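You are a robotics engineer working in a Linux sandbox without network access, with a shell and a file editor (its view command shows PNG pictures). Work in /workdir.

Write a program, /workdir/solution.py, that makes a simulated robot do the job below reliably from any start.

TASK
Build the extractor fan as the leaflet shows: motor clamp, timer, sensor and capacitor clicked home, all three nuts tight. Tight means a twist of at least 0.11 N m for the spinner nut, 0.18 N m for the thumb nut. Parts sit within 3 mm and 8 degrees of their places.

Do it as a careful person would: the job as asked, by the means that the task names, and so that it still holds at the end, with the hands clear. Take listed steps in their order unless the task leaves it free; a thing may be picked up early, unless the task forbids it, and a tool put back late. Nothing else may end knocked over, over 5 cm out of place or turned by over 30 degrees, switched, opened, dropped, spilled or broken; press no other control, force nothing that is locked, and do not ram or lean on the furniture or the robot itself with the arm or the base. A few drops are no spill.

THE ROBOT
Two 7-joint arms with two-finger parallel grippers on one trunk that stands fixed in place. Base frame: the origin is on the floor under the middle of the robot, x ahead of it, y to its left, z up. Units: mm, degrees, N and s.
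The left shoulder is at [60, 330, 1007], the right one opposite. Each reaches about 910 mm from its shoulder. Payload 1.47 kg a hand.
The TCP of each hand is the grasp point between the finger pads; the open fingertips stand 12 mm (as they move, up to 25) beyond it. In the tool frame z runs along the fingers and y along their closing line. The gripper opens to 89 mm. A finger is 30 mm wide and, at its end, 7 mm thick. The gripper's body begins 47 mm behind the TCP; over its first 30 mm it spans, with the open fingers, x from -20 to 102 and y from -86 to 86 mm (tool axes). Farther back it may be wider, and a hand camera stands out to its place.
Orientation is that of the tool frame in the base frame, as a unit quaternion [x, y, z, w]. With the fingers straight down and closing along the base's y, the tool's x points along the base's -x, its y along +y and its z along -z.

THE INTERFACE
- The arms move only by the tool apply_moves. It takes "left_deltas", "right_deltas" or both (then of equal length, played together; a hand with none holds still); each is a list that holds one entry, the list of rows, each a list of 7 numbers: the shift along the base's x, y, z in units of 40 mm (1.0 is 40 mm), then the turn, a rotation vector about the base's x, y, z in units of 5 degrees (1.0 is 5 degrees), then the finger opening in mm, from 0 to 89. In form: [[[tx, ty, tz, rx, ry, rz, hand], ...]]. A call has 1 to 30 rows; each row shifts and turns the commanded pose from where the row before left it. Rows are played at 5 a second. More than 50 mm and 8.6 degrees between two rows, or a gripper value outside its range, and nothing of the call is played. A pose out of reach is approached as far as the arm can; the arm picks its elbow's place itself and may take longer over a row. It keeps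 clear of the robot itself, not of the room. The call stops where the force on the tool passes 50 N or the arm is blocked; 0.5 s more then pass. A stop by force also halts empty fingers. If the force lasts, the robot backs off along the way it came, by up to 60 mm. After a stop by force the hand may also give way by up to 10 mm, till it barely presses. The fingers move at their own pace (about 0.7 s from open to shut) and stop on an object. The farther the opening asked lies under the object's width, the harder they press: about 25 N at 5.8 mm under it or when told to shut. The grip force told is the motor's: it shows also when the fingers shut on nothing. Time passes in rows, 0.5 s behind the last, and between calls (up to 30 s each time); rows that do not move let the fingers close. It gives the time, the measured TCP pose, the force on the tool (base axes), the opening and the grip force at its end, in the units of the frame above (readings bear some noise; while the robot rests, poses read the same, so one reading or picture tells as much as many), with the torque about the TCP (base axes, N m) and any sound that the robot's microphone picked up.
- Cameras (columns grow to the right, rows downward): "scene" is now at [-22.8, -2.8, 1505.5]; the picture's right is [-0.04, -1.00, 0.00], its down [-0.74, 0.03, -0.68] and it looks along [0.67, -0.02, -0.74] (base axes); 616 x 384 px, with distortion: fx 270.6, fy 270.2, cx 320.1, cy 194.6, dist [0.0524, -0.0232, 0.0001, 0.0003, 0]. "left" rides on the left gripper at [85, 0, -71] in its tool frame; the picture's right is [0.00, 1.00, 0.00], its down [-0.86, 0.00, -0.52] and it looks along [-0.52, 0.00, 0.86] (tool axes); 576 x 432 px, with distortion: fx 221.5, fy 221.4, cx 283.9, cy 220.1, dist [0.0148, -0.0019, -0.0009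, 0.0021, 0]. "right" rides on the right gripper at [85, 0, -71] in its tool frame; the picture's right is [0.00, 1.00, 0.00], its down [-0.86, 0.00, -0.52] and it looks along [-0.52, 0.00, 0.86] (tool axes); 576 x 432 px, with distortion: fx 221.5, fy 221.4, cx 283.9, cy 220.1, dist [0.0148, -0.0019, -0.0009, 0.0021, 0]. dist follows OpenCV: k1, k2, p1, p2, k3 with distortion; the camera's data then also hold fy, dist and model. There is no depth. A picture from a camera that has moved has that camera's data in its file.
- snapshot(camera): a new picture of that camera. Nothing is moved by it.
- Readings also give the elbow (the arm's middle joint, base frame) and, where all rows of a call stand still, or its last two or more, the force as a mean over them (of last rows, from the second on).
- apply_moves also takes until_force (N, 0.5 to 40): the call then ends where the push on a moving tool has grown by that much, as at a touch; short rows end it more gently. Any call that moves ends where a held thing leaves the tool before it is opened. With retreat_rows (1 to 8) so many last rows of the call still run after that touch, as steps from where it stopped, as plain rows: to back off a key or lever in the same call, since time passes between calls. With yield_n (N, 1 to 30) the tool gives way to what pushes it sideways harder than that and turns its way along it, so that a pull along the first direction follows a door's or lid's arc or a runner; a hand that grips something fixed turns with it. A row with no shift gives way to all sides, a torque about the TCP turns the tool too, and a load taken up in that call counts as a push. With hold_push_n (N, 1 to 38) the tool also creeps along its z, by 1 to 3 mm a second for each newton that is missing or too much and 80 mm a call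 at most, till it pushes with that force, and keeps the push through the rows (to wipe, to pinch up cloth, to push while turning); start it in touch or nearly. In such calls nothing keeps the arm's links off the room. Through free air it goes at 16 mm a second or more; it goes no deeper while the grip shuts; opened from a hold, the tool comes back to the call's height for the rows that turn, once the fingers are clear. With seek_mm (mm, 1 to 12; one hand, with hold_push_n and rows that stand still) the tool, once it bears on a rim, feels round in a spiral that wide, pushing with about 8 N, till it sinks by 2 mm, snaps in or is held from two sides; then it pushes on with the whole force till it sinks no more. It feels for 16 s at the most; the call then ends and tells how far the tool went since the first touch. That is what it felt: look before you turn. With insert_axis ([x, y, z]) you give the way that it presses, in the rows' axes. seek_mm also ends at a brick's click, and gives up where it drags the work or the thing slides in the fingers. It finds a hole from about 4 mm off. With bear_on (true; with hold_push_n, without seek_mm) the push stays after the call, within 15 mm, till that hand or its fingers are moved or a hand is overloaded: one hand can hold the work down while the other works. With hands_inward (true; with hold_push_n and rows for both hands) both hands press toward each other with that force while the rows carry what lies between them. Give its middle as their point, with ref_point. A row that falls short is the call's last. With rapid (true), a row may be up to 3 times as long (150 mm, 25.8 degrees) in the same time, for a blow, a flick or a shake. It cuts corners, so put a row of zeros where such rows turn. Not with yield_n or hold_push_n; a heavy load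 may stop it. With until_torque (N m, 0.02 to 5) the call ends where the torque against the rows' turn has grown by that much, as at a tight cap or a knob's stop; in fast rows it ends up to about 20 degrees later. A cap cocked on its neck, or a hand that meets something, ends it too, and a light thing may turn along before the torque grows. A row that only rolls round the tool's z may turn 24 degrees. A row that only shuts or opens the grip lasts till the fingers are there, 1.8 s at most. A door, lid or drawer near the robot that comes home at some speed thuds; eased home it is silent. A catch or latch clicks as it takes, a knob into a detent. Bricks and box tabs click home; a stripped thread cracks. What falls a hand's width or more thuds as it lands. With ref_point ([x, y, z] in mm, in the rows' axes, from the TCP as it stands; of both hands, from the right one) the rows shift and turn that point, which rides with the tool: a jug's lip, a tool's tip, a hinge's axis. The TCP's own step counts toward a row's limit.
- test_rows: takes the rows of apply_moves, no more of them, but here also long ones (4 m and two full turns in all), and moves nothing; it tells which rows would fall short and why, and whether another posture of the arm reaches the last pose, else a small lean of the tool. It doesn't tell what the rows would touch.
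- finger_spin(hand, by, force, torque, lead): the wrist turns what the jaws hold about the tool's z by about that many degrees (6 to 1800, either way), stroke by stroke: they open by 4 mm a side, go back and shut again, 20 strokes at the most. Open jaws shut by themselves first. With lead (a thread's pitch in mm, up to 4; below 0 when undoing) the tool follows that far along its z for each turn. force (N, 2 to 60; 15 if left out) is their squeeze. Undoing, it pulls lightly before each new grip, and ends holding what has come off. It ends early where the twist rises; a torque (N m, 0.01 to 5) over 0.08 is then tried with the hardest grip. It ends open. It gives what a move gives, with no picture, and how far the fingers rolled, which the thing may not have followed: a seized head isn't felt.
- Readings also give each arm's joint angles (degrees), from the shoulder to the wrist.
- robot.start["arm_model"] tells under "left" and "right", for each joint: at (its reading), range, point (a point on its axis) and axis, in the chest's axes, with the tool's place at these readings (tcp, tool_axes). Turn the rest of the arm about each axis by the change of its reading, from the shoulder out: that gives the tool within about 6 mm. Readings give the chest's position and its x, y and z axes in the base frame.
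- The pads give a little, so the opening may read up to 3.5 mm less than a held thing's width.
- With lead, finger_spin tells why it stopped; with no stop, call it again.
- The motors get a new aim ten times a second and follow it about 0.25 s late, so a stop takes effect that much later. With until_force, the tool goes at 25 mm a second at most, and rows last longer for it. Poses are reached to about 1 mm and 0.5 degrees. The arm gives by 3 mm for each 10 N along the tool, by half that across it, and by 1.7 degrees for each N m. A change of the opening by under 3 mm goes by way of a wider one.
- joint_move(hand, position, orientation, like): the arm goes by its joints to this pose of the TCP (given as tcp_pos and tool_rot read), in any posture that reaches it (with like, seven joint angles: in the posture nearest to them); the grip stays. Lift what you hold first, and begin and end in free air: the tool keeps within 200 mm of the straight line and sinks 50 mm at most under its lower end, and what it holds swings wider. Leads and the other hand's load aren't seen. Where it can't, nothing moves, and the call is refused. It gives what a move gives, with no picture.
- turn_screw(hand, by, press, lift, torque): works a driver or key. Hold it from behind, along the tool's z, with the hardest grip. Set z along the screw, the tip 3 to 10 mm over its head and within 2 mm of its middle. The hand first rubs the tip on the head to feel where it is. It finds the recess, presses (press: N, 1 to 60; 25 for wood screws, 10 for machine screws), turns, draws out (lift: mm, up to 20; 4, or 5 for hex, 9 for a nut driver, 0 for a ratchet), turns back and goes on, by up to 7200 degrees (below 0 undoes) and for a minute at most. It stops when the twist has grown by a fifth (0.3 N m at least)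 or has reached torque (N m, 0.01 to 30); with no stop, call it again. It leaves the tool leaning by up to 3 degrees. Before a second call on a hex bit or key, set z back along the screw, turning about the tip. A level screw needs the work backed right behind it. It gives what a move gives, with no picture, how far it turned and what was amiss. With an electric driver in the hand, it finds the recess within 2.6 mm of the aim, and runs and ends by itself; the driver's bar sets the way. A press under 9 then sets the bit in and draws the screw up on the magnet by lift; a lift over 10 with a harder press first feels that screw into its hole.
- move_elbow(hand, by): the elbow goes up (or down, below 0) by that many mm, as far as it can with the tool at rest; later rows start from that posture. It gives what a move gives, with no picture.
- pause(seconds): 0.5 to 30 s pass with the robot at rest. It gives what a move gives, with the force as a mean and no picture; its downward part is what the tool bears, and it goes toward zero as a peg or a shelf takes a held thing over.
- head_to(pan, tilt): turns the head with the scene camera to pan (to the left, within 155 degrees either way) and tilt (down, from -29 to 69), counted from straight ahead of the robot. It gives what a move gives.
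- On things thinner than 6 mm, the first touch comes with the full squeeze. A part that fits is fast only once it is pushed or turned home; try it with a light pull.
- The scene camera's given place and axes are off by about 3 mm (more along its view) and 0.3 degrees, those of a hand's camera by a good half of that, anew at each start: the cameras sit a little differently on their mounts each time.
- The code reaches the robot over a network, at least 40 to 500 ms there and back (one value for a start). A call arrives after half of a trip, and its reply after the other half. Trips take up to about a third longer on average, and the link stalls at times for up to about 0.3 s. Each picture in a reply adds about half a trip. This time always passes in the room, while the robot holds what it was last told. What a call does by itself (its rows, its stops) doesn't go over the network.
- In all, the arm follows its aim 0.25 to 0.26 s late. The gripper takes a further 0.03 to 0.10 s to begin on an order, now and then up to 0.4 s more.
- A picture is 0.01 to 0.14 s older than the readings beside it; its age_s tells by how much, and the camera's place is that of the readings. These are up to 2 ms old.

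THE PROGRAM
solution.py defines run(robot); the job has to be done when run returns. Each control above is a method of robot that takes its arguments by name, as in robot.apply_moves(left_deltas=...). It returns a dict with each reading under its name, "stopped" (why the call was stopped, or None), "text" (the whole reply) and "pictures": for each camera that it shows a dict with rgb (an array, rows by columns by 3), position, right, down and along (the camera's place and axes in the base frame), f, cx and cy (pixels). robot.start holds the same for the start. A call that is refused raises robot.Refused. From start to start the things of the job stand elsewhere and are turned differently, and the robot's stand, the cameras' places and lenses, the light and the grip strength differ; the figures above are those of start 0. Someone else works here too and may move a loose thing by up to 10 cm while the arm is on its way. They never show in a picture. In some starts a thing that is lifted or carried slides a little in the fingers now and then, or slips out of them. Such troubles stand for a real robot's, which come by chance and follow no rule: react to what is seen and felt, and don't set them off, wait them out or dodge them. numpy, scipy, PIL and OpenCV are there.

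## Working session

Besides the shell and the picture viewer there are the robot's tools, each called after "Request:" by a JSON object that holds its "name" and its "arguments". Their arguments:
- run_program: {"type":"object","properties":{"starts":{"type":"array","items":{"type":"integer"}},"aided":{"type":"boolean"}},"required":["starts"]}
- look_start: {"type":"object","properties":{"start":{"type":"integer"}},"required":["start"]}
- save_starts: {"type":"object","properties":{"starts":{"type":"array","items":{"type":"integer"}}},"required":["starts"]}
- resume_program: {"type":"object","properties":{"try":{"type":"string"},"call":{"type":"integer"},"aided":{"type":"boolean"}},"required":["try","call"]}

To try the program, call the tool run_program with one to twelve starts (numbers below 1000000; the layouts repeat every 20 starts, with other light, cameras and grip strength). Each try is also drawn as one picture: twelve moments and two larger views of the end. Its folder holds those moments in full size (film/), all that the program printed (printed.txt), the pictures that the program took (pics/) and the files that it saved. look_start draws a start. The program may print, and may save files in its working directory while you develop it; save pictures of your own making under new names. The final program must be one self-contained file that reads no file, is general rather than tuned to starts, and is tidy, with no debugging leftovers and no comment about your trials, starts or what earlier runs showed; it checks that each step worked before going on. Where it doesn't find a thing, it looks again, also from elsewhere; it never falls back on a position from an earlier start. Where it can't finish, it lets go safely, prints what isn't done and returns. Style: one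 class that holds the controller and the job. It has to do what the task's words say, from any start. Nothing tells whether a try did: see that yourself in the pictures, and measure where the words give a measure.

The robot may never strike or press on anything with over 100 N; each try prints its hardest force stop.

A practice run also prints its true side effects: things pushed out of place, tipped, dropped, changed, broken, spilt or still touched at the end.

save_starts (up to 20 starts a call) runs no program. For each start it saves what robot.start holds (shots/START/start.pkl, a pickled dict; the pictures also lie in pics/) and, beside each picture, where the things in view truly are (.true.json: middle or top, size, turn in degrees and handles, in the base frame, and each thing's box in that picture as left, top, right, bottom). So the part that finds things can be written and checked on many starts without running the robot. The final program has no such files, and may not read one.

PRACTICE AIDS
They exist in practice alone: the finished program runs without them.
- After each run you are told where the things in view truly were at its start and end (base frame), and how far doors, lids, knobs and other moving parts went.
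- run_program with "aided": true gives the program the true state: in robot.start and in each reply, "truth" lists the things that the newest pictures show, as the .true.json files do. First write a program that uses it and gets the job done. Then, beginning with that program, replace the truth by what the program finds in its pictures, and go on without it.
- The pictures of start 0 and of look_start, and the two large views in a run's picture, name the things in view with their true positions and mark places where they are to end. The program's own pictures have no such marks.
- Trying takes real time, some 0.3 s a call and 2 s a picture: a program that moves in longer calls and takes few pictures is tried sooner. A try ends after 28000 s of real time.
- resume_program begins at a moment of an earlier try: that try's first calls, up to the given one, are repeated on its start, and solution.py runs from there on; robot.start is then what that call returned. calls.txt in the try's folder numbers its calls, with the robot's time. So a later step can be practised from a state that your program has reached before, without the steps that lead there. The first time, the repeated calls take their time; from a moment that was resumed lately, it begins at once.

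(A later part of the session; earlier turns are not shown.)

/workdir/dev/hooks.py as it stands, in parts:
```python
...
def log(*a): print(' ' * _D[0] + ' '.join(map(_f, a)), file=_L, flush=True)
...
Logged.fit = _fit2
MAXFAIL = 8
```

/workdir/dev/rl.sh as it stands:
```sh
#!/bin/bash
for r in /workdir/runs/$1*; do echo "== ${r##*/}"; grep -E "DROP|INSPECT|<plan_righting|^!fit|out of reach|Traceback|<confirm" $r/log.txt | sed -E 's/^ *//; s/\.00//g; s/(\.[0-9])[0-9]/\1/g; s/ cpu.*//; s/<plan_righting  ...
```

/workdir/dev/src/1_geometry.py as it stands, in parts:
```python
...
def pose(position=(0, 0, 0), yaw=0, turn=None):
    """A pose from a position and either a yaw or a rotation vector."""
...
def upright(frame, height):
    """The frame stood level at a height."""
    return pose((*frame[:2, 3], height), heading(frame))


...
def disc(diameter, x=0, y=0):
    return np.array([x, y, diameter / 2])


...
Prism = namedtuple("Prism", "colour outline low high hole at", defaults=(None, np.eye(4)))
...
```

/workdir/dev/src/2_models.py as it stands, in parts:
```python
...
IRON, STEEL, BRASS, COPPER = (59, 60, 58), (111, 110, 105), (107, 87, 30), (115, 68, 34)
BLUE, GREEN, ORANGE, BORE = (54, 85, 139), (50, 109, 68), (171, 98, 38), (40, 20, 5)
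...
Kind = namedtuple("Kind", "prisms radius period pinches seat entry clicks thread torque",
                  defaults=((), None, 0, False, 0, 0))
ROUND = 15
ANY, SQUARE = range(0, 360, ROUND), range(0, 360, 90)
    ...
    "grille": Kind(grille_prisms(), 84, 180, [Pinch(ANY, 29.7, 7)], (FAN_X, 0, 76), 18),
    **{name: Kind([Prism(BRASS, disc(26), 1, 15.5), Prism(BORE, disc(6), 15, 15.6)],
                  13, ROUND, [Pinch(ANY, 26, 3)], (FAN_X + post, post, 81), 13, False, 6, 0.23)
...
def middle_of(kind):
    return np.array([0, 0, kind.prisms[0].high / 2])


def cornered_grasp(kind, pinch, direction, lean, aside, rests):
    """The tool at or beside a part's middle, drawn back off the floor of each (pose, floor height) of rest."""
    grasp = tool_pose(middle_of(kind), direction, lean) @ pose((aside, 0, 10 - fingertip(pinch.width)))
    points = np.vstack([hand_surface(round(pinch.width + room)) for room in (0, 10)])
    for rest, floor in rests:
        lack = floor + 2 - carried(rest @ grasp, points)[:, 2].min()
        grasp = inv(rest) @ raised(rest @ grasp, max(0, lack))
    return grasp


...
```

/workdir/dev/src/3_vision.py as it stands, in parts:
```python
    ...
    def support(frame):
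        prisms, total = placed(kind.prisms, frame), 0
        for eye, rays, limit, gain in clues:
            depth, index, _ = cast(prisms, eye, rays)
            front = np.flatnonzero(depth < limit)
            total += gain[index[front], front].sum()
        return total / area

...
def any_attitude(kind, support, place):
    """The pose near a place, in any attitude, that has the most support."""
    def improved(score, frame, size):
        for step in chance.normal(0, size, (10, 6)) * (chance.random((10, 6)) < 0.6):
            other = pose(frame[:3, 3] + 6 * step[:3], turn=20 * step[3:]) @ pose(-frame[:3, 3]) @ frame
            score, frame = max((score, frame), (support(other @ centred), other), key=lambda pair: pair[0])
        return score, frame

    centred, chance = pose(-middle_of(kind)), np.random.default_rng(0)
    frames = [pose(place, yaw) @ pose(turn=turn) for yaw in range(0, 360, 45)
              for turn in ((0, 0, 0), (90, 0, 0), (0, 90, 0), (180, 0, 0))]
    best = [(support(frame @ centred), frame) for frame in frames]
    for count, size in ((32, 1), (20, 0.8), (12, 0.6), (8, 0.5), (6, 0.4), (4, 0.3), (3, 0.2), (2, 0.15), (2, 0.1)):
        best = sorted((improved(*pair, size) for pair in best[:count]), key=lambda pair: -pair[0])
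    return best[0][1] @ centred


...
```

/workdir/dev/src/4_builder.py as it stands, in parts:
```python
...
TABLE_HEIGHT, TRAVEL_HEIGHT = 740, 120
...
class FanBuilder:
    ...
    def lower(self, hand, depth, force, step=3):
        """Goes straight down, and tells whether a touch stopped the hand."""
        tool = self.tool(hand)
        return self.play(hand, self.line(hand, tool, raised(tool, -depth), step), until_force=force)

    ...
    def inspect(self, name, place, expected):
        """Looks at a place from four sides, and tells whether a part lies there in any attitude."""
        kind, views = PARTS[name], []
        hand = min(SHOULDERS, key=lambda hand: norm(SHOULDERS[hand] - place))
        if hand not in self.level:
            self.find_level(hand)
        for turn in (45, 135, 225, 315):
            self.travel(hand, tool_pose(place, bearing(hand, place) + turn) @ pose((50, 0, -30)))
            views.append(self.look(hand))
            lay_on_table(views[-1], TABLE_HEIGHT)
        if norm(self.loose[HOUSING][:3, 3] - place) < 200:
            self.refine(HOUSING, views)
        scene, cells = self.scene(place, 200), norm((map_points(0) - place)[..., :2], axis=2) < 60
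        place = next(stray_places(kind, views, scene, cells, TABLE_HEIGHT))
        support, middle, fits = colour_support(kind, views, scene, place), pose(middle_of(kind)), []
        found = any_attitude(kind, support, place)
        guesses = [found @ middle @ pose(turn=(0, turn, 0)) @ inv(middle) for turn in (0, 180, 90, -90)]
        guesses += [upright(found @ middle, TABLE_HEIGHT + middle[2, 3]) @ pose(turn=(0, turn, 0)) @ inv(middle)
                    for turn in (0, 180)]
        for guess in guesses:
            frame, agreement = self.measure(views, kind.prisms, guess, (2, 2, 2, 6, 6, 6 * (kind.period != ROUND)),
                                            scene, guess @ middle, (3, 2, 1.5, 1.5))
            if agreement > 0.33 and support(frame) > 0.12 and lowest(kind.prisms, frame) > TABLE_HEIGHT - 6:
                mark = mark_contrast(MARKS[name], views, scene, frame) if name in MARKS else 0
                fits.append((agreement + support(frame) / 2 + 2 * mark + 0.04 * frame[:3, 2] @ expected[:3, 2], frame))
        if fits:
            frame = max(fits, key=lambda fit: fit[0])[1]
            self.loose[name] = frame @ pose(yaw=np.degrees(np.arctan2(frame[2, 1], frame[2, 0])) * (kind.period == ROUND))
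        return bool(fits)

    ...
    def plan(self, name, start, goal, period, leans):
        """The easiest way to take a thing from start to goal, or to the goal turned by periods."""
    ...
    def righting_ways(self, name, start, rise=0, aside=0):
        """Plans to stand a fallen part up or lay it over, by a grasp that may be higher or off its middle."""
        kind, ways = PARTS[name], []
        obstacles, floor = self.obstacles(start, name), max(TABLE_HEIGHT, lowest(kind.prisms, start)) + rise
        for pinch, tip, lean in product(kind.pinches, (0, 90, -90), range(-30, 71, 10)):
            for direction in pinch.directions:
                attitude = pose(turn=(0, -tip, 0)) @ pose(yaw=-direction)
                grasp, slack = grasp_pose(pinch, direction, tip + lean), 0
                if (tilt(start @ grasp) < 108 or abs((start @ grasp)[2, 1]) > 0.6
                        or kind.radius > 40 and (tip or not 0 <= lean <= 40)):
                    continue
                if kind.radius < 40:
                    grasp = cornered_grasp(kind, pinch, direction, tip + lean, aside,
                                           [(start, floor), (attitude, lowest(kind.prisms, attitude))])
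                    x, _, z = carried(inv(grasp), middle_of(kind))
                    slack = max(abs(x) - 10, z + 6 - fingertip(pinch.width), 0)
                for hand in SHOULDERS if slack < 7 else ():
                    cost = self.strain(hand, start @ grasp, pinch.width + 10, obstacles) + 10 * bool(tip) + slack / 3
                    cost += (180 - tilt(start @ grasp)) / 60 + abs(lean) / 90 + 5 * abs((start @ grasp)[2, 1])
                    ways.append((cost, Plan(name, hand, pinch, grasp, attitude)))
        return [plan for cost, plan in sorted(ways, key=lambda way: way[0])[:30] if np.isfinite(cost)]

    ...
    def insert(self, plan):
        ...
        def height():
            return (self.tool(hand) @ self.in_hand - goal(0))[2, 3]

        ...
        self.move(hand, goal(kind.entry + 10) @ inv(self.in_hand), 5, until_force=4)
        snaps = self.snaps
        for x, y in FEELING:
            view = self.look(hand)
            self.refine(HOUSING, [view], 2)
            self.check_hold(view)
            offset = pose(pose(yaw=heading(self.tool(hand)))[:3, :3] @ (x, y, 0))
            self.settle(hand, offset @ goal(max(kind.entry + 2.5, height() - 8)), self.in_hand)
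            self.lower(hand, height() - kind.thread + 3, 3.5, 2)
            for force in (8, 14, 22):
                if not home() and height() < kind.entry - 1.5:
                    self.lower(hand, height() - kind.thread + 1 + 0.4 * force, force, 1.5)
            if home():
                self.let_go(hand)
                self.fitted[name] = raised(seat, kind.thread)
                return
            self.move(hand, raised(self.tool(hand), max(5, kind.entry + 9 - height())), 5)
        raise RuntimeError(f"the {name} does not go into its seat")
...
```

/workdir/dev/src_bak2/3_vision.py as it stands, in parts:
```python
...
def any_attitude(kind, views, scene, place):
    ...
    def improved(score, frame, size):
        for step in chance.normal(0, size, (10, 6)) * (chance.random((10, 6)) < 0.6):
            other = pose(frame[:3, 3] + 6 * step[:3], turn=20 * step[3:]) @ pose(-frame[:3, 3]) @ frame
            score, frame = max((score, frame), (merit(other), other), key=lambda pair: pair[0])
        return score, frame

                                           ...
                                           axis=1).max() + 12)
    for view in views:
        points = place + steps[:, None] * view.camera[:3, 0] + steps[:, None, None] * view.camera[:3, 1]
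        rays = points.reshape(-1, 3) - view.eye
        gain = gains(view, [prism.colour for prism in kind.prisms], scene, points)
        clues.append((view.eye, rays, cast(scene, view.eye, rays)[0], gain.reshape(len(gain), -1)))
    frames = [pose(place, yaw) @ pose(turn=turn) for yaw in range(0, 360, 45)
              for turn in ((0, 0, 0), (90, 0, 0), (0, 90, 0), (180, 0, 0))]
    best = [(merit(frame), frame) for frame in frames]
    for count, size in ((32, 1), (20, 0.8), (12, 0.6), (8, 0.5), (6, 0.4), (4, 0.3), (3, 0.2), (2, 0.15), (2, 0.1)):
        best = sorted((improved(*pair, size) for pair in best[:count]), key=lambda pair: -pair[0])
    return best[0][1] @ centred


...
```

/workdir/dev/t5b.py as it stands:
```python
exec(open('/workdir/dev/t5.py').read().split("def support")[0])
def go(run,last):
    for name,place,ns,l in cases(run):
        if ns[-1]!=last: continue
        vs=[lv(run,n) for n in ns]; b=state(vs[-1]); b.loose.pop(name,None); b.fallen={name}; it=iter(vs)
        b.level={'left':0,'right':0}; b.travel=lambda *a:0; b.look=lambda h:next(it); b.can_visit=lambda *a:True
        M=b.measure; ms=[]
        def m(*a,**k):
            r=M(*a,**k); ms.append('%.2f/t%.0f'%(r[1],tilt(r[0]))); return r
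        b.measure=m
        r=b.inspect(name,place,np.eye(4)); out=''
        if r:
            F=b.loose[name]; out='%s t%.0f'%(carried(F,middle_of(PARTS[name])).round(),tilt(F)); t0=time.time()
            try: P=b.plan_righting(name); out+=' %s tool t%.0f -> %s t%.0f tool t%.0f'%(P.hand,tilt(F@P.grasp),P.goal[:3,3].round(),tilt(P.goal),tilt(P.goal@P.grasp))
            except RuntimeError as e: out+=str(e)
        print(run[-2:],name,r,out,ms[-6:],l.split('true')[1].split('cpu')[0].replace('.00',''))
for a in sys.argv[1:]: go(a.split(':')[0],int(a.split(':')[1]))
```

View /workdir/dev/t.png

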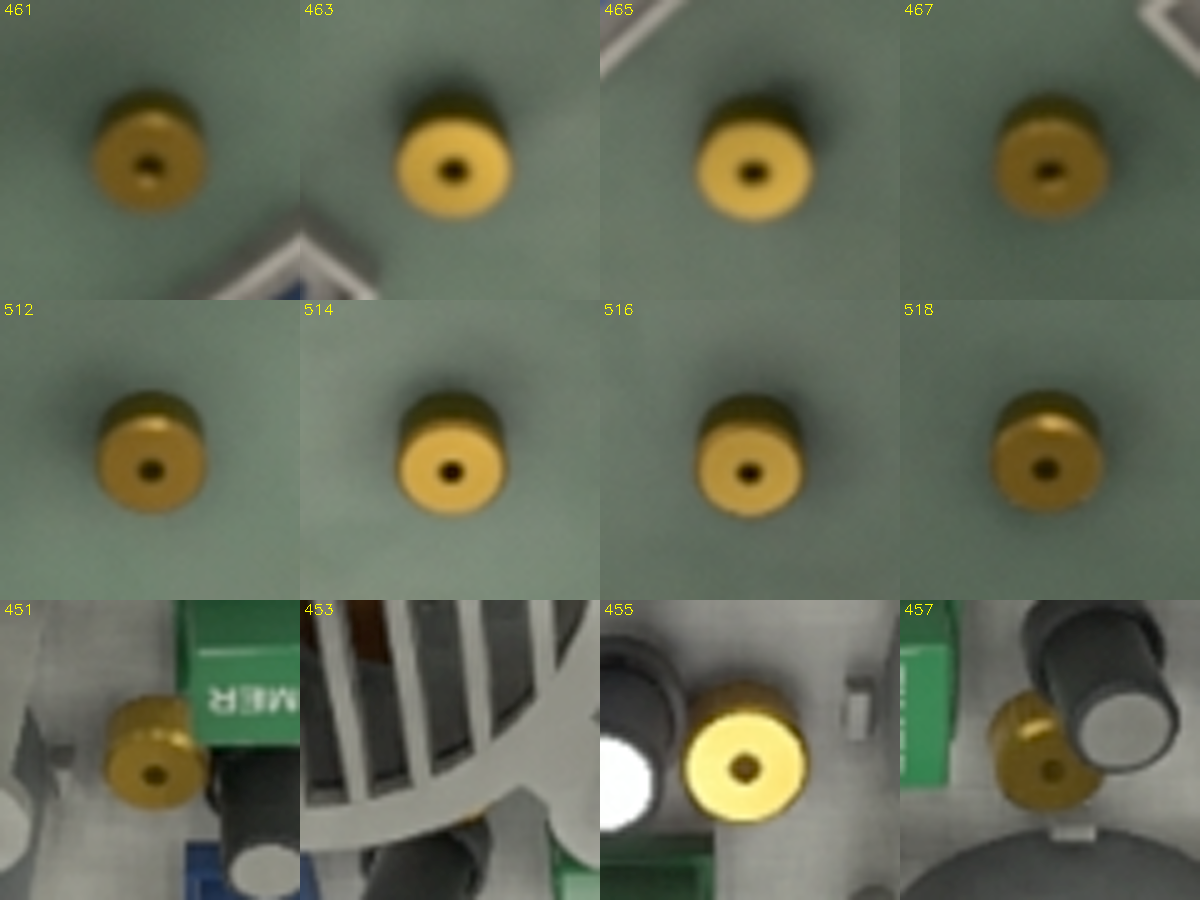

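```bash
cd /workdir/dev; python3 - <<'E'
p='src/4_builder.py'; s=open(p).read()
def rep(a,b):
    global s
    assert s.count(a)==1,(s.count(a),a)
    s=s.replace(a,b)
rep('''            self.lower(hand, height() - kind.thread + 3, 3.5, 2)
''','''            self.lower(hand, height() + 3, 3.5, 2)
            if kind.thread and height() < 1.5:
                flip = turned_over(kind, 180)
                self.held, self.in_hand = plan._replace(grasp=flip @ plan.grasp, goal=plan.goal @ flip), self.in_hand @ flip
                self.fallen.add(name)
                raise RuntimeError(f"the {name} slides over its thread, so it is the wrong way up")
''')
rep('''        guesses = [found @ middle @ pose(turn=(0, turn, 0)) @ inv(middle) for turn in (0, 180, 90, -90)]
        guesses += [upright(found @ middle, TABLE_HEIGHT + middle[2, 3]) @ pose(turn=(0, turn, 0)) @ inv(middle)
                    for turn in (0, 180)]
        for guess in guesses:
''','''        standing = upright(found @ middle, TABLE_HEIGHT)
        for guess, turn in [*product([found], (0, 180, 90, -90)), *product([standing], (0, 180))]:
            guess = guess @ turned_over(kind, turn)
''')
rep("0.04 * frame[:3, 2] @ expected[:3, 2]","0.05 * frame[:3, 2] @ expected[:3, 2]")
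open(p,'w').write(s)
p='src/2_models.py'; s=open(p).read()
rep('''def cornered_grasp''','''def turned_over(kind, angle):
    """A part's pose after it is tipped about its middle, in its own frame."""
    return pose(middle_of(kind), turn=(0, angle, 0)) @ pose(-middle_of(kind))


def cornered_grasp''')
rep("Kind([Prism(BRASS, disc(26), 1, 15.5), Prism(BORE, disc(6), 15, 15.6)],","Kind([Prism(BRASS, disc(26), 1, 15.5), Prism(BORE, disc(6), 0.9, 15.6)],")
open(p,'w').write(s)
p='src/3_vision.py'; s=open(p).read()
rep('''    """The pose near a place, in any attitude, that has the most support."""
''','''    """The pose near a place, in any attitude, that has the most support; upright is the likeliest."""
    def merit(frame):
        return support(frame @ centred) + 0.02 * frame[2, 2]

''')
rep("(support(other @ centred), other)","(merit(other), other)")
rep("(support(frame @ centred), frame)","(merit(frame), frame)")
open(p,'w').write(s)
E
sed -i 's/def go(run,last):/def go(run,last,exp=np.eye(4)):/; s/b.inspect(name,place,np.eye(4)); out/b.inspect(name,place,exp); out/' t5b.py; echo "if len(sys.argv)>5: go('021_start62',467,pose(turn=(180,0,0))); go('021_start61',518,pose(turn=(180,0,0)))" >> t5b.py
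python3 t5b.py 021_start69:285 021_start62:467 021_start61:518 021_start62:281 021_start61:319 021_start73:350 021_start72:285 021_start61:63| cut -c1-220
```

```text
69 impeller True [ 572. -145.  761.] t156no way was found to take up the fallen impeller ['0.61/t156', '0.45/t31', '0.26/t69', '0.26/t108', '0.29/t2', '0.35/t169']  [[[571 -142 770] -5 24]] 
62 first thumb nut True [ 560. -252.  748.] t1 right tool t179 -> [ 570. -300.  739.] t0 tool t180 ['0.91/t3', '0.90/t177', '0.33/t95', '0.42/t84', '0.92/t1', '0.90/t179']  [[[560 -251 748] 0 180]] 
61 first thumb nut True [ 492. -288.  748.] t3 right tool t177 -> [ 550. -300.  739.] t0 tool t180 ['0.81/t3', '0.79/t177', '0.42/t81', '0.44/t100', '0.80/t2', '0.81/t178']  [[[493 -288 748] -165 0]] 
62 spinner nut True [539. 119. 748.] t178 right tool t108 -> [506. 126. 753.] t90 tool t160 ['0.70/t20', '0.72/t162', '0.50/t117', '0.51/t62', '0.93/t2', '0.93/t178']  [[[540 117 748] -144 180]] 
61 spinner nut True [553. -98. 760.] t145 right tool t147 -> [517.  17. 753.] t90 tool t150 ['0.95/t35', '0.93/t145', '0.46/t104', '0.46/t75', '0.50/t4', '0.43/t176']  [[[554 -99 759] 72 147]] 
73 duct ring False  ['0.22/t44', '0.47/t135', '0.12/t48', '0.21/t131', '0.09/t0', '0.11/t179']  [[[675 109 775] 73 0]] 
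72 capacitor False  ['0.00/t16', '0.00/t164', '0.30/t80', '0.33/t101', '0.18/t5', '0.44/t177']  [[[655 -437 760] 91 0]] 
61 motor clamp True [571. 101. 751.] t179 left tool t159 -> [517. 340. 768.] t90 tool t110 ['0.58/t4', '0.68/t175', '0.37/t63', '0.40/t119', '0.61/t2', '0.77/t179']  [[[569 100 753] -54 180]] 
62 first thumb nut True [ 560. -252.  749.] t177 right tool t163 -> [ 542. -300.  753.] t90 tool t110 ['0.91/t3', '0.90/t177', '0.33/t95', '0.42/t84', '0.92/t1', '0.90/t179']  [[[560 -251 748] 0 180]] 
61 first thumb nut True [ 492. -288.  749.] t178 left tool t111 -> [577.   4. 753.] t90 tool t160 ['0.81/t3', '0.79/t177', '0.42/t81', '0.44/t100', '0.80/t2', '0.81/t178']  [[[493 -288 748] -165 0]] 
```

```bash
cd /workdir/dev; sed -i 's/return support(frame @ centred) + 0.02 \* frame\[2, 2\]/return support(frame @ centred) + (0.2 if kind.radius > FLAT else 0.02) * frame[2, 2]/' src/3_vision.py; sed -i 's/^ROUND = 15$/ROUND = 15  # the period of a round thing\nFLAT = 40   # parts of a greater radius land flat, and are too wide to be turned over/' src/2_models.py; sed -i 's/or kind.radius > 40 and (tip/or kind.radius > FLAT and (tip/; s/if kind.radius < 40:/if kind.radius < FLAT:/' src/4_builder.py; python3 t5b.py 021_start69:285 021_start62:206 021_start61:422 021_start61:471 | cut -c1-220; python3 tplan.py 0 3 8 13 17 | cut -c1-150; sed -i 's/^MAXFAIL = 8/MAXFAIL = 14/' hooks.py; ./mk.sh
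```

```text
69 impeller True [ 570. -142.  771.] t24 left tool t156 -> [570.  60. 740.] t0 tool t180 ['0.66/t24', '0.36/t160', '0.23/t112', '0.20/t72', '0.30/t4', '0.33/t174']  [[[571 -142 770] -5 24]] 
62 impeller True [495. -21. 760.] t16 left tool t164 -> [550. 100. 740.] t0 tool t180 ['0.79/t16', '0.43/t163', '0.25/t92', '0.26/t84', '0.78/t16', '0.73/t164']  [[[495 -20 760] -145 16]] 
61 duct ring True [563.  -0. 775.] t0 right tool t180 -> [590.  40. 740.] t0 tool t180 ['0.36/t2', '0.32/t178', '0.15/t91', '0.15/t91', '0.88/t0', '0.46/t178']  [[[564 -1 775] 132 0]] 
61 grille True [ 689. -421.  744.] t0 right tool t180 -> [ 690. -420.  740.] t0 tool t180 ['0.85/t0', '0.76/t180', '0.31/t91', '0.34/t88', '0.85/t0', '0.76/t180']  [[[690 -421 751] -48 0]] 
0 2s 0 mtor:r0 mamp:r16 tmer:r0 ssor:r0 ctor:r16 iler:l16 snut:l16 ding:l16 glle:r16 fnut:r8 snut:r0
3 3s 1 mtor:r0 mamp:l16 tmer:r32>(650,-540) tmer:r0 ssor:r0 ctor:r16 iler:l16 snut:r0 ding:l16 glle:r0 fnut:r8 snut:r0
8 3s 1 mtor:l0 mamp:l0 tmer:r32>(630,-160) tmer:r8 ssor:r16 ctor:r8 iler:l0 snut:l0 ding:l0 glle:r8 fnut:r0 snut:r0
13 3s 0 mtor:l16 mamp:r0 tmer:r0 ssor:r16 ctor:r0 iler:r0 snut:l0 ding:l0 glle:r0 fnut:r0 snut:r0
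17 3s 0 mtor:r0 mamp:r0 tmer:r16 ssor:r0 ctor:r0 iler:r0 snut:l8 ding:l0 glle:r0 fnut:r0 snut:r0
1672 ../solution.py
```

Request:
{"name": "run_program", "arguments": {"starts": [100,101,102,103,104,105,106,107,108,109]}}

```text
start 100: the program ran to its end; ended at 1062 s after 327 calls; force stops 0; side effects: none; picture: runs/022_start100/film.png
truly, at the start (base frame, mm): fan housing middle [685.0, -146.0, 787.0], turned -92.0 degrees; fan motor middle [564.0, 22.0, 770.0], turned 174.0 degrees; impeller middle [749.0, 49.0, 751.0], turned 121.0 degrees; duct ring middle [731.0, 285.0, 775.0], turned -156.0 degrees; fan grille middle [811.0, -381.0, 751.0], turned 92.0 degrees; motor clamp middle [602.0, 184.0, 753.0], turned 175.0 degrees; timer module middle [644.0, -434.0, 758.0], turned 10.0 degrees; humidity sensor middle [539.0, -197.0, 758.0], turned 43.0 degrees; capacitor middle [779.0, -529.0, 760.0], turned 155.0 degrees; spinner nut middle [730.0, 139.0, 748.0], turned 78.0 degrees; thumb nut middle [594.0, -308.0, 748.0], turned -153.0 degrees; thumb nut middle [694.0, -335.0, 748.0], turned 65.0 degrees
truly, at the end (base frame, mm): fan housing middle [680.0, -144.0, 787.0], turned -91.0 degrees; impeller middle [681.0, -111.0, 785.0], turned 90.0 degrees; duct ring middle [681.0, -110.0, 781.0], turned -158.0 degrees; fan grille middle [682.0, -110.0, 827.0], turned 89.0 degrees; motor clamp middle [681.0, -110.0, 759.0], turned 90.0 degrees; timer module middle [725.0, -219.0, 764.0], turned -91.0 degrees; humidity sensor middle [633.0, -218.0, 764.0], turned 89.0 degrees; capacitor middle [679.0, -218.0, 766.0], turned 169.0 degrees; spinner nut middle [681.0, -110.0, 804.0], turned 50.0 degrees; thumb nut middle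 [631.0, -59.0, 829.0], turned -142.0 degrees; thumb nut middle [731.0, -162.0, 829.0], turned 60.0 degrees
The fan is built.

start 101: the program ran to its end; ended at 1121 s after 323 calls; force stops 0; side effects: none; picture: runs/022_start101/film.png
truly, at the start (base frame, mm): fan housing middle [652.0, -156.0, 787.0], turned -4.0 degrees; fan motor middle [486.0, -101.0, 770.0], turned -99.0 degrees; impeller middle [501.0, 12.0, 751.0], turned 79.0 degrees; duct ring middle [551.0, 192.0, 775.0], turned 145.0 degrees; fan grille middle [689.0, -429.0, 751.0], turned -37.0 degrees; motor clamp middle [631.0, 57.0, 753.0], turned 130.0 degrees; timer module middle [442.0, -488.0, 758.0], turned 95.0 degrees; humidity sensor middle [560.0, -639.0, 758.0], turned 61.0 degrees; capacitor middle [460.0, -356.0, 760.0], turned 175.0 degrees; spinner nut middle [442.0, 114.0, 748.0], turned 8.0 degrees; thumb nut middle [521.0, -344.0, 748.0], turned -130.0 degrees; thumb nut middle [496.0, -610.0, 748.0], turned -84.0 degrees
truly, at the end (base frame, mm): fan housing middle [648.0, -155.0, 787.0], turned -4.0 degrees; fan motor middle [614.0, -153.0, 776.0], turned -93.0 degrees; impeller middle [614.0, -153.0, 785.0], turned 56.0 degrees; duct ring middle [613.0, -152.0, 781.0], turned 51.0 degrees; fan grille middle [615.0, -152.0, 827.0], turned -5.0 degrees; motor clamp middle [614.0, -153.0, 759.0], turned 86.0 degrees; humidity sensor middle [718.0, -207.0, 764.0], turned 175.0 degrees; spinner nut middle [614.0, -153.0, 804.0], turned -67.0 degrees; thumb nut middle [669.0, -106.0, 829.0], turned -122.0 degrees; thumb nut middle [559.0, -200.0, 829.0], turned -31.0 degrees
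The fan is built.

start 102: the program ran to its end; ended at 1162 s after 332 calls; force stops 0; side effects: none; picture: runs/022_start102/film.png
truly, at the start (base frame, mm): fan housing middle [597.0, -96.0, 787.0], turned -82.0 degrees; fan motor middle [466.0, 268.0, 770.0], turned 4.0 degrees; impeller middle [677.0, 109.0, 751.0], turned -101.0 degrees; duct ring middle [704.0, 316.0, 775.0], turned -166.0 degrees; fan grille middle [747.0, -359.0, 751.0], turned 88.0 degrees; motor clamp middle [509.0, 88.0, 753.0], turned -68.0 degrees; timer module middle [546.0, -345.0, 758.0], turned -72.0 degrees; humidity sensor middle [714.0, -583.0, 758.0], turned -154.0 degrees; capacitor middle [634.0, -500.0, 760.0], turned 55.0 degrees; spinner nut middle [564.0, 221.0, 748.0], turned -133.0 degrees; thumb nut middle [776.0, -155.0, 748.0], turned 93.0 degrees; thumb nut middle [516.0, -405.0, 748.0], turned -29.0 degrees
truly, at the end (base frame, mm): fan housing middle [597.0, -97.0, 787.0], turned -81.0 degrees; impeller middle [592.0, -64.0, 785.0], turned -141.0 degrees; duct ring middle [593.0, -64.0, 781.0], turned 157.0 degrees; fan grille middle [592.0, -64.0, 827.0], turned 99.0 degrees; motor clamp middle [592.0, -64.0, 759.0], turned -81.0 degrees; timer module middle [654.0, -164.0, 764.0], turned -82.0 degrees; humidity sensor middle [562.0, -177.0, 764.0], turned -82.0 degrees; capacitor middle [608.0, -170.0, 766.0], turned 84.0 degrees; spinner nut middle [592.0, -64.0, 804.0], turned -160.0 degrees; thumb nut middle [534.0, -21.0, 829.0], turned 8.0 degrees; thumb nut middle [650.0, -107.0, 829.0], turned 79.0 degrees
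the motor slipped out of the fingers
the first thumb nut slipped out of the fingers
The fan is built.

start 103: the program ran to its end; ended at 1298 s after 438 calls; force stops 0; side effects: none; picture: runs/022_start103/film.png
truly, at the start (base frame, mm): fan housing middle [631.0, -143.0, 787.0], turned 85.0 degrees; fan motor middle [499.0, 25.0, 770.0], turned 20.0 degrees; impeller middle [741.0, 112.0, 751.0], turned 131.0 degrees; duct ring middle [696.0, 337.0, 775.0], turned -66.0 degrees; fan grille middle [607.0, -404.0, 751.0], turned 106.0 degrees; motor clamp middle [574.0, 346.0, 753.0], turned -100.0 degrees; timer module middle [846.0, -385.0, 758.0], turned 38.0 degrees; humidity sensor middle [522.0, -529.0, 758.0], turned -136.0 degrees; capacitor middle [814.0, -498.0, 760.0], turned -127.0 degrees; spinner nut middle [591.0, 19.0, 748.0], turned -107.0 degrees; thumb nut middle [516.0, -234.0, 748.0], turned 83.0 degrees; thumb nut middle [730.0, -310.0, 748.0], turned 12.0 degrees
truly, at the end (base frame, mm): fan housing middle [631.0, -143.0, 787.0], turned 85.0 degrees; impeller middle [628.0, -178.0, 785.0], turned 84.0 degrees; duct ring middle [628.0, -177.0, 781.0], turned -68.0 degrees; fan grille middle [628.0, -177.0, 827.0], turned 85.0 degrees; motor clamp middle [628.0, -177.0, 759.0], turned -95.0 degrees; timer module middle [592.0, -66.0, 764.0], turned 85.0 degrees; humidity sensor middle [683.0, -74.0, 764.0], turned -95.0 degrees; capacitor middle [637.0, -70.0, 766.0], turned -102.0 degrees; spinner nut middle [628.0, -178.0, 804.0], turned -140.0 degrees; thumb nut middle [674.0, -233.0, 829.0], turned 97.0 degrees; thumb nut middle [582.0, -122.0, 829.0], turned 23.0 degrees
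the motor slipped out of the fingers
the motor slipped out of the fingers
the duct ring does not go into its seat
the fingers did not close on the grille
the grille is not where it was
The fan is built.

start 104: the program ran to its end; ended at 1062 s after 367 calls; force stops 0; side effects: none; picture: runs/022_start104/film.png
truly, at the start (base frame, mm): fan housing middle [657.0, -18.0, 787.0], turned 165.0 degrees; fan motor middle [584.0, 127.0, 770.0], turned -92.0 degrees; impeller middle [694.0, 194.0, 751.0], turned 64.0 degrees; duct ring middle [599.0, 420.0, 775.0], turned -173.0 degrees; fan grille middle [671.0, -247.0, 751.0], turned -67.0 degrees; motor clamp middle [533.0, 248.0, 753.0], turned -110.0 degrees; timer module middle [459.0, 43.0, 758.0], turned 56.0 degrees; humidity sensor middle [468.0, -73.0, 758.0], turned -133.0 degrees; capacitor middle [483.0, -182.0, 760.0], turned -166.0 degrees; spinner nut middle [849.0, 251.0, 748.0], turned 133.0 degrees; thumb nut middle [521.0, -319.0, 748.0], turned 109.0 degrees; thumb nut middle [521.0, -236.0, 748.0], turned 180.0 degrees
truly, at the end (base frame, mm): fan housing middle [581.0, 18.0, 787.0], turned 150.0 degrees; impeller middle [611.0, 2.0, 785.0], turned 31.0 degrees; duct ring middle [611.0, 2.0, 781.0], turned 140.0 degrees; fan grille middle [611.0, 2.0, 827.0], turned -30.0 degrees; motor clamp middle [611.0, 1.0, 759.0], turned -120.0 degrees; timer module middle [494.0, 15.0, 764.0], turned 150.0 degrees; humidity sensor middle [540.0, 95.0, 764.0], turned -30.0 degrees; capacitor middle [517.0, 55.0, 766.0], turned -135.0 degrees; spinner nut middle [610.0, 1.0, 804.0], turned 98.0 degrees; thumb nut middle [541.0, -17.0, 829.0], turned 106.0 degrees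; thumb nut middle [680.0, 20.0, 829.0], turned 163.0 degrees
The fan is built.

start 105: the program ran to its end; ended at 953 s after 309 calls; force stops 0; side effects: none; picture: runs/022_start105/film.png
truly, at the start (base frame, mm): fan housing middle [667.0, -162.0, 787.0], turned 1.0 degrees; fan motor middle [468.0, -35.0, 770.0], turned -2.0 degrees; impeller middle [698.0, 81.0, 751.0], turned -113.0 degrees; duct ring middle [700.0, 267.0, 775.0], turned -42.0 degrees; fan grille middle [492.0, -424.0, 751.0], turned 167.0 degrees; motor clamp middle [565.0, 172.0, 753.0], turned 154.0 degrees; timer module middle [854.0, -467.0, 758.0], turned 13.0 degrees; humidity sensor middle [653.0, -379.0, 758.0], turned 24.0 degrees; capacitor middle [475.0, -201.0, 760.0], turned -115.0 degrees; spinner nut middle [587.0, 284.0, 748.0], turned 121.0 degrees; thumb nut middle [663.0, -274.0, 748.0], turned 116.0 degrees; thumb nut middle [791.0, -317.0, 748.0], turned 118.0 degrees
truly, at the end (base frame, mm): fan housing middle [652.0, -162.0, 787.0], turned 1.0 degrees; impeller middle [618.0, -162.0, 785.0], turned -118.0 degrees; duct ring middle [618.0, -162.0, 781.0], turned 3.0 degrees; fan grille middle [618.0, -162.0, 827.0], turned -179.0 degrees; motor clamp middle [618.0, -162.0, 759.0], turned 90.0 degrees; timer module middle [725.0, -115.0, 764.0], turned 1.0 degrees; humidity sensor middle [726.0, -207.0, 764.0], turned 0.0 degrees; capacitor middle [726.0, -161.0, 766.0], turned -71.0 degrees; spinner nut middle [618.0, -162.0, 804.0], turned 71.0 degrees; thumb nut middle [567.0, -214.0, 829.0], turned -169.0 degrees; thumb nut middle [668.0, -111.0, 829.0], turned 103.0 degrees
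The fan is built.

start 106: the program ran to its end; ended at 1143 s after 320 calls; force stops 0; side effects: none; picture: runs/022_start106/film.png
truly, at the start (base frame, mm): fan housing middle [647.0, -129.0, 787.0], turned -2.0 degrees; fan motor middle [702.0, 250.0, 770.0], turned 32.0 degrees; impeller middle [694.0, 89.0, 751.0], turned 43.0 degrees; duct ring middle [524.0, 71.0, 775.0], turned 99.0 degrees; fan grille middle [693.0, -318.0, 751.0], turned -19.0 degrees; motor clamp middle [489.0, 202.0, 753.0], turned -124.0 degrees; timer module middle [518.0, -276.0, 758.0], turned -49.0 degrees; humidity sensor middle [444.0, -549.0, 758.0], turned -175.0 degrees; capacitor middle [518.0, -374.0, 760.0], turned 153.0 degrees; spinner nut middle [465.0, -172.0, 748.0], turned 113.0 degrees; thumb nut middle [515.0, -504.0, 748.0], turned 2.0 degrees; thumb nut middle [601.0, -464.0, 748.0], turned 87.0 degrees
truly, at the end (base frame, mm): fan housing middle [639.0, -137.0, 787.0], turned -1.0 degrees; impeller middle [605.0, -136.0, 785.0], turned 0.0 degrees; duct ring middle [606.0, -136.0, 781.0], turned 83.0 degrees; fan grille middle [606.0, -136.0, 827.0], turned -1.0 degrees; motor clamp middle [605.0, -136.0, 759.0], turned -91.0 degrees; timer module middle [714.0, -92.0, 764.0], turned -1.0 degrees; humidity sensor middle [713.0, -184.0, 764.0], turned 179.0 degrees; capacitor middle [713.0, -138.0, 766.0], turned -134.0 degrees; spinner nut middle [605.0, -136.0, 804.0], turned 92.0 degrees; thumb nut middle [554.0, -187.0, 829.0], turned 41.0 degrees; thumb nut middle [657.0, -86.0, 829.0], turned 113.0 degrees
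the fingers did not close on the motor clamp
the motor clamp is not where it was
The fan is built.

start 107: the program ran to its end; ended at 1029 s after 339 calls; force stops 0; side effects: none; picture: runs/022_start107/film.png
truly, at the start (base frame, mm): fan housing middle [674.0, -198.0, 787.0], turned -176.0 degrees; fan motor middle [516.0, 168.0, 770.0], turned -56.0 degrees; impeller middle [533.0, -12.0, 751.0], turned -45.0 degrees; duct ring middle [693.0, 202.0, 775.0], turned -83.0 degrees; fan grille middle [701.0, -411.0, 751.0], turned -163.0 degrees; motor clamp middle [470.0, -198.0, 753.0], turned -130.0 degrees; timer module middle [452.0, -321.0, 758.0], turned 142.0 degrees; humidity sensor middle [455.0, -426.0, 758.0], turned 108.0 degrees; capacitor middle [553.0, -349.0, 760.0], turned -15.0 degrees; spinner nut middle [440.0, 70.0, 748.0], turned -90.0 degrees; thumb nut middle [516.0, -289.0, 748.0], turned 23.0 degrees; thumb nut middle [536.0, -476.0, 748.0], turned -108.0 degrees
truly, at the end (base frame, mm): fan housing middle [647.0, -201.0, 787.0], turned 179.0 degrees; impeller middle [681.0, -202.0, 785.0], turned -61.0 degrees; duct ring middle [681.0, -202.0, 781.0], turned -115.0 degrees; fan grille middle [681.0, -203.0, 827.0], turned 178.0 degrees; timer module middle [572.0, -245.0, 764.0], turned 179.0 degrees; humidity sensor middle [574.0, -153.0, 764.0], turned 179.0 degrees; capacitor middle [573.0, -199.0, 766.0], turned 61.0 degrees; thumb nut middle [734.0, -153.0, 829.0], turned 34.0 degrees; thumb nut middle [629.0, -252.0, 829.0], turned -97.0 degrees
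the fingers did not close on the sensor
the sensor is not where it was
The fan is built.

start 108: the program ran to its end; ended at 1012 s after 307 calls; force stops 0; side effects: none; picture: runs/022_start108/film.png
truly, at the start (base frame, mm): fan housing middle [603.0, 10.0, 787.0], turned 35.0 degrees; fan motor middle [575.0, 244.0, 770.0], turned 160.0 degrees; impeller middle [666.0, 222.0, 751.0], turned 2.0 degrees; duct ring middle [731.0, 407.0, 775.0], turned 2.0 degrees; fan grille middle [762.0, -257.0, 751.0], turned -21.0 degrees; motor clamp middle [542.0, 369.0, 753.0], turned 99.0 degrees; timer module middle [822.0, -80.0, 758.0], turned 132.0 degrees; humidity sensor middle [808.0, -393.0, 758.0], turned 38.0 degrees; capacitor middle [568.0, -228.0, 760.0], turned -69.0 degrees; spinner nut middle [501.0, 190.0, 748.0], turned -82.0 degrees; thumb nut middle [589.0, -433.0, 748.0], turned 170.0 degrees; thumb nut middle [507.0, -201.0, 748.0], turned 179.0 degrees
truly, at the end (base frame, mm): fan housing middle [596.0, 10.0, 787.0], turned 34.0 degrees; impeller middle [568.0, -9.0, 785.0], turned -25.0 degrees; duct ring middle [567.0, -9.0, 781.0], turned -23.0 degrees; fan grille middle [568.0, -8.0, 827.0], turned 34.0 degrees; motor clamp middle [568.0, -9.0, 759.0], turned 34.0 degrees; timer module middle [631.0, 90.0, 764.0], turned -146.0 degrees; humidity sensor middle [683.0, 13.0, 764.0], turned 34.0 degrees; capacitor middle [657.0, 51.0, 766.0], turned -50.0 degrees; spinner nut middle [568.0, -9.0, 804.0], turned -126.0 degrees; thumb nut middle [581.0, 62.0, 829.0], turned -160.0 degrees; thumb nut middle [554.0, -80.0, 829.0], turned -180.0 degrees
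The fan is built.

start 109: the program ran to its end; ended at 940 s after 292 calls; force stops 0; side effects: none; picture: runs/022_start109/film.png
truly, at the start (base frame, mm): fan housing middle [640.0, -187.0, 787.0], turned 9.0 degrees; fan motor middle [678.0, 61.0, 770.0], turned 167.0 degrees; impeller middle [524.0, 33.0, 751.0], turned -6.0 degrees; duct ring middle [683.0, 186.0, 775.0], turned 26.0 degrees; fan grille middle [744.0, -458.0, 751.0], turned 52.0 degrees; motor clamp middle [600.0, 339.0, 753.0], turned -139.0 degrees; timer module middle [679.0, -24.0, 758.0], turned -85.0 degrees; humidity sensor middle [611.0, -366.0, 758.0], turned -20.0 degrees; capacitor middle [551.0, -451.0, 760.0], turned -119.0 degrees; spinner nut middle [631.0, -58.0, 748.0], turned 56.0 degrees; thumb nut middle [553.0, -331.0, 748.0], turned -127.0 degrees; thumb nut middle [527.0, -389.0, 748.0], turned 163.0 degrees
truly, at the end (base frame, mm): fan housing middle [638.0, -188.0, 787.0], turned 10.0 degrees; impeller middle [605.0, -194.0, 785.0], turned -49.0 degrees; duct ring middle [604.0, -195.0, 781.0], turned -23.0 degrees; fan grille middle [606.0, -194.0, 827.0], turned 10.0 degrees; motor clamp middle [605.0, -194.0, 759.0], turned 101.0 degrees; timer module middle [703.0, -130.0, 764.0], turned -170.0 degrees; humidity sensor middle [720.0, -220.0, 764.0], turned 10.0 degrees; capacitor middle [711.0, -175.0, 766.0], turned -18.0 degrees; spinner nut middle [605.0, -194.0, 804.0], turned -9.0 degrees; thumb nut middle [564.0, -254.0, 829.0], turned -124.0 degrees; thumb nut middle [646.0, -135.0, 829.0], turned 173.0 degrees
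The fan is built.
```

```bash
cd /workdir/dev; cat > st.sh <<'E'
#!/bin/bash
for r in /workdir/runs/$1*; do f=$r/log.txt; echo "${r##*_start}: snap$(grep -o "'heard': '[^']*'" $f | grep -o snap | wc -l) pop$(grep -o "'heard': '[^']*'" $f | grep -o pop | wc -l) press$(grep -c '>press' $f) tight$(grep -c 'torque asked' $f) other[$(grep -o "'heard': '[^']*'" $f | grep -v "'snap'\|'pop'" | cut -d"'" -f4 | sort | uniq -c | tr -s ' ' | tr '\n' ' ')] feel$(grep -c LOW $f) Fmax$(grep -o 'F\[[^]]*\]' $f | tr -d 'F[],' | awk '{m=sqrt($1*$1+$2*$2+$3*$3); if(m>M)M=m} END{printf "%.0f",M}') $(grep -c 'out of reach' $f)short $(grep ^END $f | sed 's/.*real/real/')"; done
E
chmod +x st.sh; ./st.sh 022; ./rl.sh 022 130 | grep -v "^ok" | grep -B1 -A0 INSPECT | grep -v "^--" | head -20; awk '/>insert Plan\(duct ring/{f=1} f{print} f&&/!insert/{exit}' /workdir/runs/022_start103/log.txt | grep -E "LOW|hold|insert|measure fan" | sed 's/^ *//' | cut -c1-150 | head -40
```

```text
100: snap5 pop1 press1 tight3 other[] feel30 Fmax35 0short real 1434 cpu 84
101: snap5 pop1 press1 tight4 other[] feel33 Fmax19 0short real 1530 cpu 81
102: snap5 pop1 press1 tight3 other[ 1 thud ] feel15 Fmax11 0short real 1452 cpu 103
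103: snap4 pop0 press0 tight3 other[] feel41 Fmax21 0short real 1665 cpu 133
104: snap5 pop1 press1 tight3 other[] feel17 Fmax6 0short real 1449 cpu 107
105: snap5 pop1 press1 tight3 other[] feel19 Fmax14 0short real 1335 cpu 79
106: snap5 pop1 press1 tight4 other[] feel21 Fmax13 0short real 1504 cpu 84
107: snap4 pop0 press0 tight3 other[] feel22 Fmax11 0short real 1401 cpu 92
108: snap4 pop0 press0 tight3 other[] feel16 Fmax8 0short real 1345 cpu 80
109: snap4 pop0 press0 tight3 other[] feel18 Fmax11 0short real 1309 cpu 78
!fit ('the motor slipped out of the fingers')
INSPECT motor True 38 [464.3, 267.9, 750.2] 0.6 true []
!fit ('the first thumb nut slipped out of the fingers')
INSPECT first thumb nut True 268 [590.9, -235.4, 748.3] 1 true []
!fit ('the motor slipped out of the fingers')
INSPECT motor True 39 [496.9, 18.9, 750.8] 0.4 true []
!fit ('the motor slipped out of the fingers')
INSPECT motor True 66 [499.4, 20.5, 750.8] 0.6 true []
!fit ('the duct ring does not go into its seat')
INSPECT duct ring True 322 [633.8, 75.8, 775.0] 0.1 true []
>insert Plan(duct ring left w5.5 g<-4.6 -50.9 77.8 y180.0 t164.0> -> <628.5 -177.1 746.0 y-79.8 t0.0>)
measure fan housing [-0.38, 1.72, 0.0] [0.0, 0.0, -0.0] 0.73
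hold -1.81 <629.8 -178.3 863.2 y-80.0 t0.0> []
measure fan housing [0.31, 0.17, 0.0] [0.0, 0.0, 0.02] 0.73
hold 0.00 <626.5 -176.0 766.2 y-79.5 t0.1> []
LOW duct ring <-0.3 0.5 8.0 y-165.1 t0.4> True
LOW duct ring <-0.7 0.2 7.6 y-165.1 t0.5> True
LOW duct ring <-0.5 0.3 7.7 y-164.9 t0.4> True
LOW duct ring <-3.2 -0.6 5.2 y-164.8 t1.0> False
measure fan housing [-0.07, -0.05, 0.0] [0.0, 0.0, -0.04] 0.74
hold -4.02 <627.0 -176.7 756.1 y-79.7 t0.3> []
LOW duct ring <-0.4 0.9 11.5 y-164.9 t0.3> True
measure fan housing [-0.19, -0.0, 0.0] [0.0, 0.0, 0.01] 0.71
hold 2.50 <626.9 -177.8 764.7 y-79.7 t0.3> []
LOW duct ring <-0.2 0.5 8.5 y-165.4 t0.3> True
LOW duct ring <-0.4 0.4 8.5 y-165.2 t0.3> True
LOW duct ring <0.6 0.6 7.6 y-164.9 t0.5> True
LOW duct ring <-2.0 0.4 7.2 y-164.6 t0.9> True
measure fan housing [0.31, 0.15, 0.0] [0.0, 0.0, -0.01] 0.76
hold 0.00 <625.8 -178.7 766.5 y-79.5 t1.0> []
LOW duct ring <-1.7 -1.5 10.6 y-165.0 t0.2> True
measure fan housing [-0.14, -0.33, 0.0] [0.0, 0.0, -0.03] 0.72
hold 0.00 <628.2 -178.6 767.4 y-79.8 t0.2> []
LOW duct ring <-0.3 0.9 8.2 y-164.9 t0.2> True
LOW duct ring <-0.8 1.0 8.0 y-164.9 t0.4> True
LOW duct ring <-1.1 0.8 7.4 y-164.9 t0.5> True
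LOW duct ring <-3.4 0.8 6.6 y-164.5 t0.9> False
measure fan housing [-0.04, 0.1, 0.0] [0.0, 0.0, 0.05] 0.74
hold -1.98 <625.5 -178.4 754.9 y-79.8 t0.4> []
LOW duct ring <-0.6 -1.8 12.2 y-165.0 t0.4> True
measure fan housing [-0.05, 0.21, 0.0] [0.0, 0.0, -0.02] 0.73
hold 0.00 <628.5 -177.6 766.7 y-79.7 t0.7> []
LOW duct ring <1.6 0.8 10.0 y-164.9 t0.2> True
LOW duct ring <1.5 0.5 9.7 y-164.7 t0.6> True
LOW duct ring <0.8 0.8 9.5 y-165.0 t0.3> True
LOW duct ring <1.8 -1.3 9.1 y-164.9 t1.0> True
measure fan housing [-0.08, -0.31, 0.0] [0.0, 0.0, 0.0] 0.73
hold 1.61 <626.5 -175.5 764.1 y-79.7 t0.4> []
LOW duct ring <-2.5 -0.2 9.6 y-164.9 t0.1> True
LOW duct ring <-2.7 0.0 8.9 y-164.8 t0.3> True
```

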